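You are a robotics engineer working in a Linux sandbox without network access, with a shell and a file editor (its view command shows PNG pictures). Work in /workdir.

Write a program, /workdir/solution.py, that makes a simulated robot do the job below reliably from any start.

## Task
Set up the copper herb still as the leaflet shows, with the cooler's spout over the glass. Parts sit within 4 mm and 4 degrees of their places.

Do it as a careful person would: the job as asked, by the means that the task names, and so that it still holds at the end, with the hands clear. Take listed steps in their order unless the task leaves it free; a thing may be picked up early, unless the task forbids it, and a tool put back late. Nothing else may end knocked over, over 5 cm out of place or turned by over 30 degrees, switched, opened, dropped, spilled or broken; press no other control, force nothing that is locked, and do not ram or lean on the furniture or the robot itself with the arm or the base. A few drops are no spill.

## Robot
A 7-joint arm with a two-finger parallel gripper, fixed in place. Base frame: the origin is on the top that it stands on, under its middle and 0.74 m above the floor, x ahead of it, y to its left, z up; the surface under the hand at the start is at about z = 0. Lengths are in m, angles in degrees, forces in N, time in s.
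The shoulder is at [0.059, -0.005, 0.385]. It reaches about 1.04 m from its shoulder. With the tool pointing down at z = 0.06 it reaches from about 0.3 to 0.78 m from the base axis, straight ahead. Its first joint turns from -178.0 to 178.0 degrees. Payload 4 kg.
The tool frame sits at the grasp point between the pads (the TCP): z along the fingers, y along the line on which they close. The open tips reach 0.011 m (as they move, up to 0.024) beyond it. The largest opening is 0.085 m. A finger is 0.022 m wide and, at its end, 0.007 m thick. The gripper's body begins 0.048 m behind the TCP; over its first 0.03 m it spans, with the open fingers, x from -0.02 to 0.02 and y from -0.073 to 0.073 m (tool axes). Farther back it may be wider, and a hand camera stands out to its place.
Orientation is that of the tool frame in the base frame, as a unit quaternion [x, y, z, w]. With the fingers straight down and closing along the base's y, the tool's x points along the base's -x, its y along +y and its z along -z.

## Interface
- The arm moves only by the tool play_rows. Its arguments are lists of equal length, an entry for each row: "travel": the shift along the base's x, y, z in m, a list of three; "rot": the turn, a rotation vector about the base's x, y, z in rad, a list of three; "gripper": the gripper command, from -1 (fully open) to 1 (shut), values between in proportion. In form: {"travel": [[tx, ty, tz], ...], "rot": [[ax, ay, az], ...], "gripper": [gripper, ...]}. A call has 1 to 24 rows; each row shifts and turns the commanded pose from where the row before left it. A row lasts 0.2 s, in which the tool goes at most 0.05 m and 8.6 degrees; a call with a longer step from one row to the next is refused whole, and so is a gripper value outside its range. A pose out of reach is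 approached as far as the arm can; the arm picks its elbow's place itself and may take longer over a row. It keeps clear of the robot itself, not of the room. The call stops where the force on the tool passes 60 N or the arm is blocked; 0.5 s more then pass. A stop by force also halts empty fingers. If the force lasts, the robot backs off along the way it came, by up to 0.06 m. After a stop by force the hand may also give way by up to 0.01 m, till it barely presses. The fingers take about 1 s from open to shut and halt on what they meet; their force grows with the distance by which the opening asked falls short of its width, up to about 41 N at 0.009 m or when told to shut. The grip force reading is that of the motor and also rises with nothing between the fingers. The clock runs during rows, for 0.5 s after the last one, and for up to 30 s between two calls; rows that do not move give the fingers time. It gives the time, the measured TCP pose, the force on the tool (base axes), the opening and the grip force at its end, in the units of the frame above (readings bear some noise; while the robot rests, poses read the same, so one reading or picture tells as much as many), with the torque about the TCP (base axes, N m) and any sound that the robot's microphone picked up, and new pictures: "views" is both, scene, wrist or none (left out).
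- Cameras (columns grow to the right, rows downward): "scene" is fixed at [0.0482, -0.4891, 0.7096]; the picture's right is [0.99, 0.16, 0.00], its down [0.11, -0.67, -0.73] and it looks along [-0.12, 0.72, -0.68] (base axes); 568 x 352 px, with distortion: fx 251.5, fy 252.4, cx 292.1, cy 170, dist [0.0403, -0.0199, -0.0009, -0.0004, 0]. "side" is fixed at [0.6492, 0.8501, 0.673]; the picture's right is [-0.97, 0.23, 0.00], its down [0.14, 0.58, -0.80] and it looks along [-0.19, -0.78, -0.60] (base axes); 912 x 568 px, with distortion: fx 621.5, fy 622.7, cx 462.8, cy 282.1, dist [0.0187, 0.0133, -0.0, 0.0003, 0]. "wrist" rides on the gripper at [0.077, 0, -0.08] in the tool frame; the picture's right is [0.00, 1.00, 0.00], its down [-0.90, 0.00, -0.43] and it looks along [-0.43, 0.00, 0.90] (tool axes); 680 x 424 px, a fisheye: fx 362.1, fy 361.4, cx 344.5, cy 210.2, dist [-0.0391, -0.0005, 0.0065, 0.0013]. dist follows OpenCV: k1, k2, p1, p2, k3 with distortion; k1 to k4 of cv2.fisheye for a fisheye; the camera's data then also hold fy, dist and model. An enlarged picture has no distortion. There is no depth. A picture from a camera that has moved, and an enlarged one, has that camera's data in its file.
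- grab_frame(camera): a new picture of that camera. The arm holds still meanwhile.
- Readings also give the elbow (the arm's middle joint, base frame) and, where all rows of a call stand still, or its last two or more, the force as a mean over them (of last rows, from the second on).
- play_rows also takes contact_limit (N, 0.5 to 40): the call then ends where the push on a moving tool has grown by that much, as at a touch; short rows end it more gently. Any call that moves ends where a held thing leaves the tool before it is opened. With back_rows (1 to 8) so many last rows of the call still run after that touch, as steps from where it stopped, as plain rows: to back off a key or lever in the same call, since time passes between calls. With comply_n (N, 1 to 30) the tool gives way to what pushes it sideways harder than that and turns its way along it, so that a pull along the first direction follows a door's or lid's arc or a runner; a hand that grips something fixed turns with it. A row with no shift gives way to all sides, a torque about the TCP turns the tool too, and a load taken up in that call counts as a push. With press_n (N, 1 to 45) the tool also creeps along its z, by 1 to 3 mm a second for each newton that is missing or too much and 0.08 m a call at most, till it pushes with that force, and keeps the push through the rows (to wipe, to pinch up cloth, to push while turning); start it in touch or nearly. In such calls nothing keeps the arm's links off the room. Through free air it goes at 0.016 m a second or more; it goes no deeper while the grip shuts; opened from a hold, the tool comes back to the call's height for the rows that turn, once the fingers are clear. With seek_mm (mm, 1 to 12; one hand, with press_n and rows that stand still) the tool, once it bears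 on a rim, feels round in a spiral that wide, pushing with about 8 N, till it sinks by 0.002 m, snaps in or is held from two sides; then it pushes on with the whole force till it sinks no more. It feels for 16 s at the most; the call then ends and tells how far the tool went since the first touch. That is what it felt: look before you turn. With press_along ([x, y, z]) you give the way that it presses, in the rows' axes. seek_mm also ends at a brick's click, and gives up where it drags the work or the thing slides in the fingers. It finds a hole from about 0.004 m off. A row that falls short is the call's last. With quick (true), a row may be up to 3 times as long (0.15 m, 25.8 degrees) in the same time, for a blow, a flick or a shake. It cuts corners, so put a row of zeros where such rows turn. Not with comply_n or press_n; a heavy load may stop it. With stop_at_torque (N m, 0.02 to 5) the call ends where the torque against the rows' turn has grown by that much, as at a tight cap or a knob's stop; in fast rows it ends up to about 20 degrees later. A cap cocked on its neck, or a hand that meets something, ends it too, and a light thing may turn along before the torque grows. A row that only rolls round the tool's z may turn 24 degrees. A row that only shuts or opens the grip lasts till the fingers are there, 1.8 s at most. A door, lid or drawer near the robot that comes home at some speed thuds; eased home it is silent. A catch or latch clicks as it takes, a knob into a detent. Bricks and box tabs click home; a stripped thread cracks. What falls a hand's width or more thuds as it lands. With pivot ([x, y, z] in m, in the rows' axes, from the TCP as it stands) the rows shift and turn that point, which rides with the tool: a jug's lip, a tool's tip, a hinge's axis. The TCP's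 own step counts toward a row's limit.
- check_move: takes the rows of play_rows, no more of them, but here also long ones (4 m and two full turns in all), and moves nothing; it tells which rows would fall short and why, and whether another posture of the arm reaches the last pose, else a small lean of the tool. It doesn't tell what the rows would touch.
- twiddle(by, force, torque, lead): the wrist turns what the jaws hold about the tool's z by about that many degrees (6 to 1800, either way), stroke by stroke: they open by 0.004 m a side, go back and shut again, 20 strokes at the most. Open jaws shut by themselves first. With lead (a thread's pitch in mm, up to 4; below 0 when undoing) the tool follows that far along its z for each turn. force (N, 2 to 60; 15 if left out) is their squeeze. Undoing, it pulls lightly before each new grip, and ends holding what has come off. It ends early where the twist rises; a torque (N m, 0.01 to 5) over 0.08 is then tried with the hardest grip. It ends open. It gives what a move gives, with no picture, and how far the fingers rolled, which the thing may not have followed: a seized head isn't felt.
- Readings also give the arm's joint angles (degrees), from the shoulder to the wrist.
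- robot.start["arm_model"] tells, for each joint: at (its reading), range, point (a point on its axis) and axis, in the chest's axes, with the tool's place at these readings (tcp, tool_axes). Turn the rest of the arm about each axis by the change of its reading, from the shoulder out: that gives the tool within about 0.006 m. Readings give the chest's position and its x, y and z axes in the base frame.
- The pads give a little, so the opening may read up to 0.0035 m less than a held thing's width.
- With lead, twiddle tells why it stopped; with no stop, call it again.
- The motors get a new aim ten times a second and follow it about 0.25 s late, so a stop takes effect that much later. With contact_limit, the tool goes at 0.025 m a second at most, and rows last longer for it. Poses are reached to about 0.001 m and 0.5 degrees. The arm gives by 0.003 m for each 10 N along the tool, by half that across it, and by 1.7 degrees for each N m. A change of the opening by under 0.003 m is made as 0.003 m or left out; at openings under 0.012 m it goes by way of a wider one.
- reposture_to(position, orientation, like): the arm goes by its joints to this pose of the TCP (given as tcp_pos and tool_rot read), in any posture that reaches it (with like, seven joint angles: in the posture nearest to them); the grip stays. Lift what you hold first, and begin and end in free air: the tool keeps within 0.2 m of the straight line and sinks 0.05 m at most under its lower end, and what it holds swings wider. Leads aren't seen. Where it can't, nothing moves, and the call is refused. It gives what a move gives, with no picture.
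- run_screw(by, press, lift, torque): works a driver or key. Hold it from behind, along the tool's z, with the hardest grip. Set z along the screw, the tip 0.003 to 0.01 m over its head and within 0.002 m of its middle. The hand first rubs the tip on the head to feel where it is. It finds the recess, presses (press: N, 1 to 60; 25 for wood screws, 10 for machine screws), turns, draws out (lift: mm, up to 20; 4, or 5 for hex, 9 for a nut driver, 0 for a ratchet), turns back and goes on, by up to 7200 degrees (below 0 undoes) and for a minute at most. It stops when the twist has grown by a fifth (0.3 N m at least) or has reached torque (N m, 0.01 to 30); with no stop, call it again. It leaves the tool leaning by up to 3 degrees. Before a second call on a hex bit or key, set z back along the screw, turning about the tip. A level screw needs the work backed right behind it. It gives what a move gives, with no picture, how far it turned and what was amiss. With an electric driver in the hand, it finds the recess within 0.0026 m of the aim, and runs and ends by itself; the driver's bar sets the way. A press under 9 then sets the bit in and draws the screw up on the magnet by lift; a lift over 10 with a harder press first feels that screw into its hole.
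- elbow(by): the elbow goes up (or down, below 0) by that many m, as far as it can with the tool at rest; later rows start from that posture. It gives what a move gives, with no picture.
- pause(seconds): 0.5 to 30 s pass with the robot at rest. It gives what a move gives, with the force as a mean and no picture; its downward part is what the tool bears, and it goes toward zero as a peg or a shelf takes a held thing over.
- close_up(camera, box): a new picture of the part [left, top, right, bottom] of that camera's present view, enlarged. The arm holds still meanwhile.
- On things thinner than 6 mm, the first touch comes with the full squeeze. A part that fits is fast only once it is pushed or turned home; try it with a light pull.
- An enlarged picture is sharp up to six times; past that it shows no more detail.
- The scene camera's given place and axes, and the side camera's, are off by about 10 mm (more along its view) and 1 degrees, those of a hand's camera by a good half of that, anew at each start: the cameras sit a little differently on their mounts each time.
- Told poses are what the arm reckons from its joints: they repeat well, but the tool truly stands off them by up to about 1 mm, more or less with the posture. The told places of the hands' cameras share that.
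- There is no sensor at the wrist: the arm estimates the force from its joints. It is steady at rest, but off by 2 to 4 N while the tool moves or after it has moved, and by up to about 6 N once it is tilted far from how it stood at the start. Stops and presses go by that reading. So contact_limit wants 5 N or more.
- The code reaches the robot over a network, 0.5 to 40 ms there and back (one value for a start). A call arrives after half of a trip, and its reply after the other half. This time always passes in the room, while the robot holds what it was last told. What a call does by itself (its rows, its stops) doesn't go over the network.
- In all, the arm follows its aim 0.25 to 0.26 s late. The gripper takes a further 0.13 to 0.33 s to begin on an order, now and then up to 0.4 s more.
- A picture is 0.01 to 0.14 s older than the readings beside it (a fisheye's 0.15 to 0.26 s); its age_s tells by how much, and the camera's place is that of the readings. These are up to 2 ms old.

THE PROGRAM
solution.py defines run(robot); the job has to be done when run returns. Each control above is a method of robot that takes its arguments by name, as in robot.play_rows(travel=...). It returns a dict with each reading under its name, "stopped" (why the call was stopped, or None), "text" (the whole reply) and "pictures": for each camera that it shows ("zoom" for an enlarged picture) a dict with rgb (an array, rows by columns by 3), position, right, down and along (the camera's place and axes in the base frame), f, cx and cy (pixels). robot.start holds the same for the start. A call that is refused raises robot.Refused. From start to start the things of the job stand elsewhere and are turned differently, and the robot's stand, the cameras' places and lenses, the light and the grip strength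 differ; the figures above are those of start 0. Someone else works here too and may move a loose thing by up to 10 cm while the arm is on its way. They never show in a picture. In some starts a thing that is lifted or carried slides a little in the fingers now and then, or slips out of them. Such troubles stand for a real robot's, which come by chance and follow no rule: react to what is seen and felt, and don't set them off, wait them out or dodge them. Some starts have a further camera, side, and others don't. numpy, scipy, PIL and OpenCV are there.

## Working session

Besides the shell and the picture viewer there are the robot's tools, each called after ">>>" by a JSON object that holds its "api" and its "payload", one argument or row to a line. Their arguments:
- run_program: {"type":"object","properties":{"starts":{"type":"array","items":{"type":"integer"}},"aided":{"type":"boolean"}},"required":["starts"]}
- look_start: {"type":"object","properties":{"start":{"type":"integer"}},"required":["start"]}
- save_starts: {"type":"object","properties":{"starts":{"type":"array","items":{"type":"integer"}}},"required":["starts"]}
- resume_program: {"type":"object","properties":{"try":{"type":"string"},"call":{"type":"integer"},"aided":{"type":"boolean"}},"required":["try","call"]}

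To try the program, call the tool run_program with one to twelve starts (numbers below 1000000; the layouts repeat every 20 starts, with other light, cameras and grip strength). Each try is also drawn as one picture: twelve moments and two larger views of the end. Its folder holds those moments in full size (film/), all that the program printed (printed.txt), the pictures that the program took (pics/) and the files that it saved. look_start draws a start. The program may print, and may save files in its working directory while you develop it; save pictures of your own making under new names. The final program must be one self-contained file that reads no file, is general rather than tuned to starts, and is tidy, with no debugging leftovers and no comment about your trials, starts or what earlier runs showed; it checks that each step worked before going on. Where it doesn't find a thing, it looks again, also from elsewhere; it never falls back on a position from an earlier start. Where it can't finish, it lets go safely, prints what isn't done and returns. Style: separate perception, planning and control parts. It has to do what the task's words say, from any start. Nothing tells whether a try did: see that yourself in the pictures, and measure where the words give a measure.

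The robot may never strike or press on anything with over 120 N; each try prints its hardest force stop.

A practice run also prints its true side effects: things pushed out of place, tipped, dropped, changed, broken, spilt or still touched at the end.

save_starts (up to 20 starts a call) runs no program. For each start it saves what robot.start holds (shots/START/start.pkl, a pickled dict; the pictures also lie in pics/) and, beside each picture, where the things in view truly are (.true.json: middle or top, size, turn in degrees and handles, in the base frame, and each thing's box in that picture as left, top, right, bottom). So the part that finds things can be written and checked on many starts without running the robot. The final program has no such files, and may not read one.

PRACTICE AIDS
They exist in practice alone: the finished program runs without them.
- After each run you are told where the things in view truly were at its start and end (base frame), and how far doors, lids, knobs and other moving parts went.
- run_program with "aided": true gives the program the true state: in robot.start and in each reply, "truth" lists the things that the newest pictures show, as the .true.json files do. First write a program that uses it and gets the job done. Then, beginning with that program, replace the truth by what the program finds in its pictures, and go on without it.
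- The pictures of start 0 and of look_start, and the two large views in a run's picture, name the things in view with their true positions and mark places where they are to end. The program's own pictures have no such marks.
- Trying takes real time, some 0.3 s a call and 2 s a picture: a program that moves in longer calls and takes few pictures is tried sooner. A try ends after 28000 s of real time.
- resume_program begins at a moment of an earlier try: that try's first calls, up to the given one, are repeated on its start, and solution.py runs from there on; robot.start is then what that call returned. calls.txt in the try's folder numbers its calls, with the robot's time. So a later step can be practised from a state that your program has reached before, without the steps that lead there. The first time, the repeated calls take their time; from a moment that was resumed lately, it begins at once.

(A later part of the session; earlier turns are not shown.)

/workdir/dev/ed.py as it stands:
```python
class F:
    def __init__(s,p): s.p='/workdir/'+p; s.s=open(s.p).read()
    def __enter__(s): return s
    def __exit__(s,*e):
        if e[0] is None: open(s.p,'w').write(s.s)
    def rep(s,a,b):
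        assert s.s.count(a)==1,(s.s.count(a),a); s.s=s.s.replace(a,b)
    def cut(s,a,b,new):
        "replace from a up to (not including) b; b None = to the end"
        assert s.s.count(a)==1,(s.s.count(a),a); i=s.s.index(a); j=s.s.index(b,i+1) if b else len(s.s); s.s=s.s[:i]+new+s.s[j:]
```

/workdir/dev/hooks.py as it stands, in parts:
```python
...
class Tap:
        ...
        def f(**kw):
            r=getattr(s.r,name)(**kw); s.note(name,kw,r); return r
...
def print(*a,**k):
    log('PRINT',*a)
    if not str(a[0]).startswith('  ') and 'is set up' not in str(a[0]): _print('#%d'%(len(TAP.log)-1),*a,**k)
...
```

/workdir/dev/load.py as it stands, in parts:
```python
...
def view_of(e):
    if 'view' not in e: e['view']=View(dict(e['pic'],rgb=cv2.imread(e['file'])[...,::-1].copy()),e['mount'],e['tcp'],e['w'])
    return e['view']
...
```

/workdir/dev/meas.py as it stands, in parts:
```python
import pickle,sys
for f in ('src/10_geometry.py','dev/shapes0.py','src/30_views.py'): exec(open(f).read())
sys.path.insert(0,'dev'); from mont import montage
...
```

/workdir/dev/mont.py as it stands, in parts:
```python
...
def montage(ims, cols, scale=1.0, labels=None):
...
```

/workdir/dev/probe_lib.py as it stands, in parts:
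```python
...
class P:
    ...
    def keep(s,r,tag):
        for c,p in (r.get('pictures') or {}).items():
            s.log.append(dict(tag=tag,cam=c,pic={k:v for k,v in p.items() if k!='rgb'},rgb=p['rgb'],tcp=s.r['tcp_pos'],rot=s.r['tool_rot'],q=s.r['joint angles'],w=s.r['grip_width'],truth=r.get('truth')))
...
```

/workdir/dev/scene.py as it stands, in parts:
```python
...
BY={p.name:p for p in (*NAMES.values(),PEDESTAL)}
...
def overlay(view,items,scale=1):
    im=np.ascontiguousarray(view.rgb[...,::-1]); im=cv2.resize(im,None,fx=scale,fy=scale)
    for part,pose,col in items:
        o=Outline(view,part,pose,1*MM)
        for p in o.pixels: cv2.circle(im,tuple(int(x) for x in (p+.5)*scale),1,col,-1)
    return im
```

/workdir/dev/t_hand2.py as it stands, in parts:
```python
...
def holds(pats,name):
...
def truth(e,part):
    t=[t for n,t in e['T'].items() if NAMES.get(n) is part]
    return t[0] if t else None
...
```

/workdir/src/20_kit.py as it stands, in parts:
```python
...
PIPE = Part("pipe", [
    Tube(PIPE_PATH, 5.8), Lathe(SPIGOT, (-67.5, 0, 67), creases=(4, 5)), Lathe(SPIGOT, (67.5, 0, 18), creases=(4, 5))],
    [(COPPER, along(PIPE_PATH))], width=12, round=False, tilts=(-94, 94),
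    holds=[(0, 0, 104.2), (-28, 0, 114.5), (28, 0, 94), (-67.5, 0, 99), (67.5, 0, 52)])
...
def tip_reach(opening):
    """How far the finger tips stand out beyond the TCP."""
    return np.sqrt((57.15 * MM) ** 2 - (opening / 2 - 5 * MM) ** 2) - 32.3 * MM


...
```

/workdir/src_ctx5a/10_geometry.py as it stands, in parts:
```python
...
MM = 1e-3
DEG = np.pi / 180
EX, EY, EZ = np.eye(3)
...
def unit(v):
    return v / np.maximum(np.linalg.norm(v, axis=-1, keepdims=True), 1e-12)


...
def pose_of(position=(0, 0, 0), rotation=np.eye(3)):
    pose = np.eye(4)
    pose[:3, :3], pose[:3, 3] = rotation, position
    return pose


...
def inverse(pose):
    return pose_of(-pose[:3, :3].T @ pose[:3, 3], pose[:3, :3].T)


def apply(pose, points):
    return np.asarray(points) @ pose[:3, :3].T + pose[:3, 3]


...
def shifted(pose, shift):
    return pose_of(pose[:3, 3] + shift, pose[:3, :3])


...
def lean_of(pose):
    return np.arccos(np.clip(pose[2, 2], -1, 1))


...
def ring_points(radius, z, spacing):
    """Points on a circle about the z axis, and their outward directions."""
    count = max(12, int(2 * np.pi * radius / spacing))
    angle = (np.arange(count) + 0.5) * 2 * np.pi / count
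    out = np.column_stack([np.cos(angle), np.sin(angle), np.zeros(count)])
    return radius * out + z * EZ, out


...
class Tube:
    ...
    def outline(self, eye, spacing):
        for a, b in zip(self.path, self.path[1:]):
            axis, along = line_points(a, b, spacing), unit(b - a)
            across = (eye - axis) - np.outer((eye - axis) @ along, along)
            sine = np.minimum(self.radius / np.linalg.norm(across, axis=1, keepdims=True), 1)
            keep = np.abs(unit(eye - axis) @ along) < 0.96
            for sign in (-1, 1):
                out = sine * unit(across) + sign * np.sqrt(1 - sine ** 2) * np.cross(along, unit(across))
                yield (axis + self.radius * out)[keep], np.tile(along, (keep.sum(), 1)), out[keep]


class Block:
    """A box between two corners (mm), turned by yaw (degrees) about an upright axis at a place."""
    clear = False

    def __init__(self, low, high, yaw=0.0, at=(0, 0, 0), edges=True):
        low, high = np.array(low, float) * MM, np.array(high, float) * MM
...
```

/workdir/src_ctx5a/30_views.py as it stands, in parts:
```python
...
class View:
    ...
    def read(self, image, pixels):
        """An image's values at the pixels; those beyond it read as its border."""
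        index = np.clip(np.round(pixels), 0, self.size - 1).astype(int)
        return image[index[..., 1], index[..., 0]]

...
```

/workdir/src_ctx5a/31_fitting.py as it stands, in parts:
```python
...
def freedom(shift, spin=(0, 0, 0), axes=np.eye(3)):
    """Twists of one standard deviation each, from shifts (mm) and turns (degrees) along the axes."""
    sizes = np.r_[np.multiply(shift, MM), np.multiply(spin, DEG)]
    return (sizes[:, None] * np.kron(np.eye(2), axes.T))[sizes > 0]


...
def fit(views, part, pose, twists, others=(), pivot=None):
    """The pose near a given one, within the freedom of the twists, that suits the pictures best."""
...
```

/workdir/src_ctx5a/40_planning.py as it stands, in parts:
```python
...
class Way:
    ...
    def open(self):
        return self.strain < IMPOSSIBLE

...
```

```bash
cd /workdir && PYTHONPATH=dev python - <<'EOF'
from ed import F
with F('src/10_geometry.py') as f:
    f.rep("""                yield (axis + self.radius * out)[keep], np.tile(along, (keep.sum(), 1)), out[keep]
""","""                yield (axis + self.radius * out)[keep], np.tile(along, (keep.sum(), 1)), out[keep]
        for before, bend, after in zip(self.path, self.path[1:], self.path[2:]):
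            sight = unit(eye - bend)
            first = unit(np.cross(sight, after - before))
            out = ring_points(self.radius, 0, spacing)[1][:, :2] @ np.array([first, np.cross(sight, first)])
            out = out[(out @ (bend - before) > 0) & (out @ (bend - after) > 0)]
            yield bend + self.radius * out, np.cross(sight, out), out
""")
EOF
cat > /tmp/b.py <<'EOF'
__name__='x'; exec(open('/workdir/dev/t_hand2.py').read())
ims=[]
for d,part,s,e in holds(['021_start57','021_start56','021_start54','021_start59','021_start49'],'pipe'):
    if e['call']>300: continue
    e['mount'].pose=e['cal']; v0=view_of(s); v=view_of(e)
    oth=lambda x:[(BY[n].solids,p) for n,p in x['poses'].items() if BY[n] is not part]
    s0=fit([v0],part,s['poses'][part.name],freedom((1.5,1.5,.4),(0,0,3)),oth(s))
    tool=lambda x:pose_of(x['tcp'],Rotation.from_quat(x['rot']).as_matrix())
    pose=tool(e)@inverse(tool(s))@s0.pose; t=truth(e,part)
    axes, pinch = v.tool[:3, :3], apply(v.tool, (tip_reach(part.width) - 12 * MM) * EZ)
    fall=unit(axes[:,1]*axes[2,1]-EZ)
    tw = np.vstack([freedom((1.5, 0.3, 1), (2, 2, 0), axes), freedom((0, 0, 0), (1, 1, 2)),np.r_[4*MM*fall,0,0,0]]); R=[]
    R=[fit([v],part,pose,.1*tw,oth(e),pinch),fit([v],part,pose,tw,oth(e),pinch)]+[fit([v],part,shifted(pose,k*MM*fall),.5*tw,oth(e),pinch) for k in (0,4,8,12)]
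    print(d[-10:],e['call'],'true tilt',t['tilt'])
    for r in R: print('   w %.0f n %d'%(r.weight,r.points),np.round((apply(r.pose,part.centre)-t['centre'])/MM,1),'lean %.1f'%(lean_of(r.pose)/DEG))
    ims.append(overlay(v,[(PIPE,max(R,key=lambda r:r.weight).pose,(0,255,0))]))
cv2.imwrite('v/a.jpg',montage(ims,3,.9,None),[1,90])
EOF
python /tmp/b.py
```

```text
21_start57 238 true tilt 4
   w 76 n 179 [ 1.7 -0.6  6.3] lean 0.4
   w 117 n 179 [ 0.1 -0.6  0.7] lean 2.8
   w 84 n 176 [ 2.5 -0.5  6.4] lean 1.6
   w 114 n 180 [ 0.  -0.4  0.5] lean 2.3
   w 110 n 181 [-0.6 -0.3 -0.2] lean 1.4
   w 105 n 179 [-0.7 -0.3 -0.6] lean 1.3
21_start57 242 true tilt 3
   w 75 n 176 [ 1.1 -0.1  6.7] lean 0.5
   w 116 n 178 [-0.7 -0.1  0.9] lean 2.1
   w 114 n 178 [-0.6  0.   1.1] lean 1.9
   w 116 n 180 [-0.7  0.   0.8] lean 1.9
   w 116 n 181 [-0.8  0.1  0.6] lean 1.9
   w 108 n 177 [-1.   0.1  0.3] lean 1.6
21_start56 282 true tilt 2
   w 19 n 148 [ 2.6 -2.1 -3.6] lean 0.3
   w 85 n 149 [ 1.2 -0.8  1.1] lean 2.1
   w 81 n 146 [ 1.2 -0.7  0.8] lean 1.9
   w 66 n 152 [ 1.8  0.2 -1.6] lean 1.5
   w 35 n 153 [ 4.5  1.2 -8.5] lean 1.7
   w 34 n 154 [  5.5   1.7 -10.6] lean 1.7
21_start54 222 true tilt 1
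   w 92 n 194 [ 0.1  0.4 -0.1] lean 0.4
   w 100 n 187 [ 0.4 -1.   1.5] lean 1.5
   w 100 n 187 [ 0.4 -0.9  1.5] lean 1.3
   w 101 n 192 [ 0.1  0.5 -1.2] lean 1.4
   w 97 n 190 [ 0.1  0.7 -1.9] lean 1.4
   w 82 n 189 [-0.2  2.8 -6. ] lean 0.8
21_start59 236 true tilt 0
   w 56 n 130 [1.3 1.5 0.6] lean 0.4
   w 59 n 127 [1.5 1.4 1.1] lean 0.5
   w 59 n 127 [1.4 1.5 0.9] lean 0.5
   w 57 n 128 [1.3 1.3 0.5] lean 0.4
   w 48 n 124 [ 0.8  0.6 -0.2] lean 1.3
   w 24 n 147 [-0.5 -1.  -7.1] lean 1.0
21_start49 276 true tilt 1
   w 55 n 119 [ 0.2 -1.2 -0. ] lean 0.4
   w 60 n 121 [ 0.2 -0.8  0.7] lean 0.1
   w 57 n 119 [ 0.3 -0.9  0.7] lean 0.1
   w 57 n 119 [ 0.3 -0.9  0.3] lean 0.1
   w 46 n 125 [-0.6 -0.6 -5.5] lean 1.0
   w 33 n 128 [-1.4 -0.5 -9.8] lean 1.5
```

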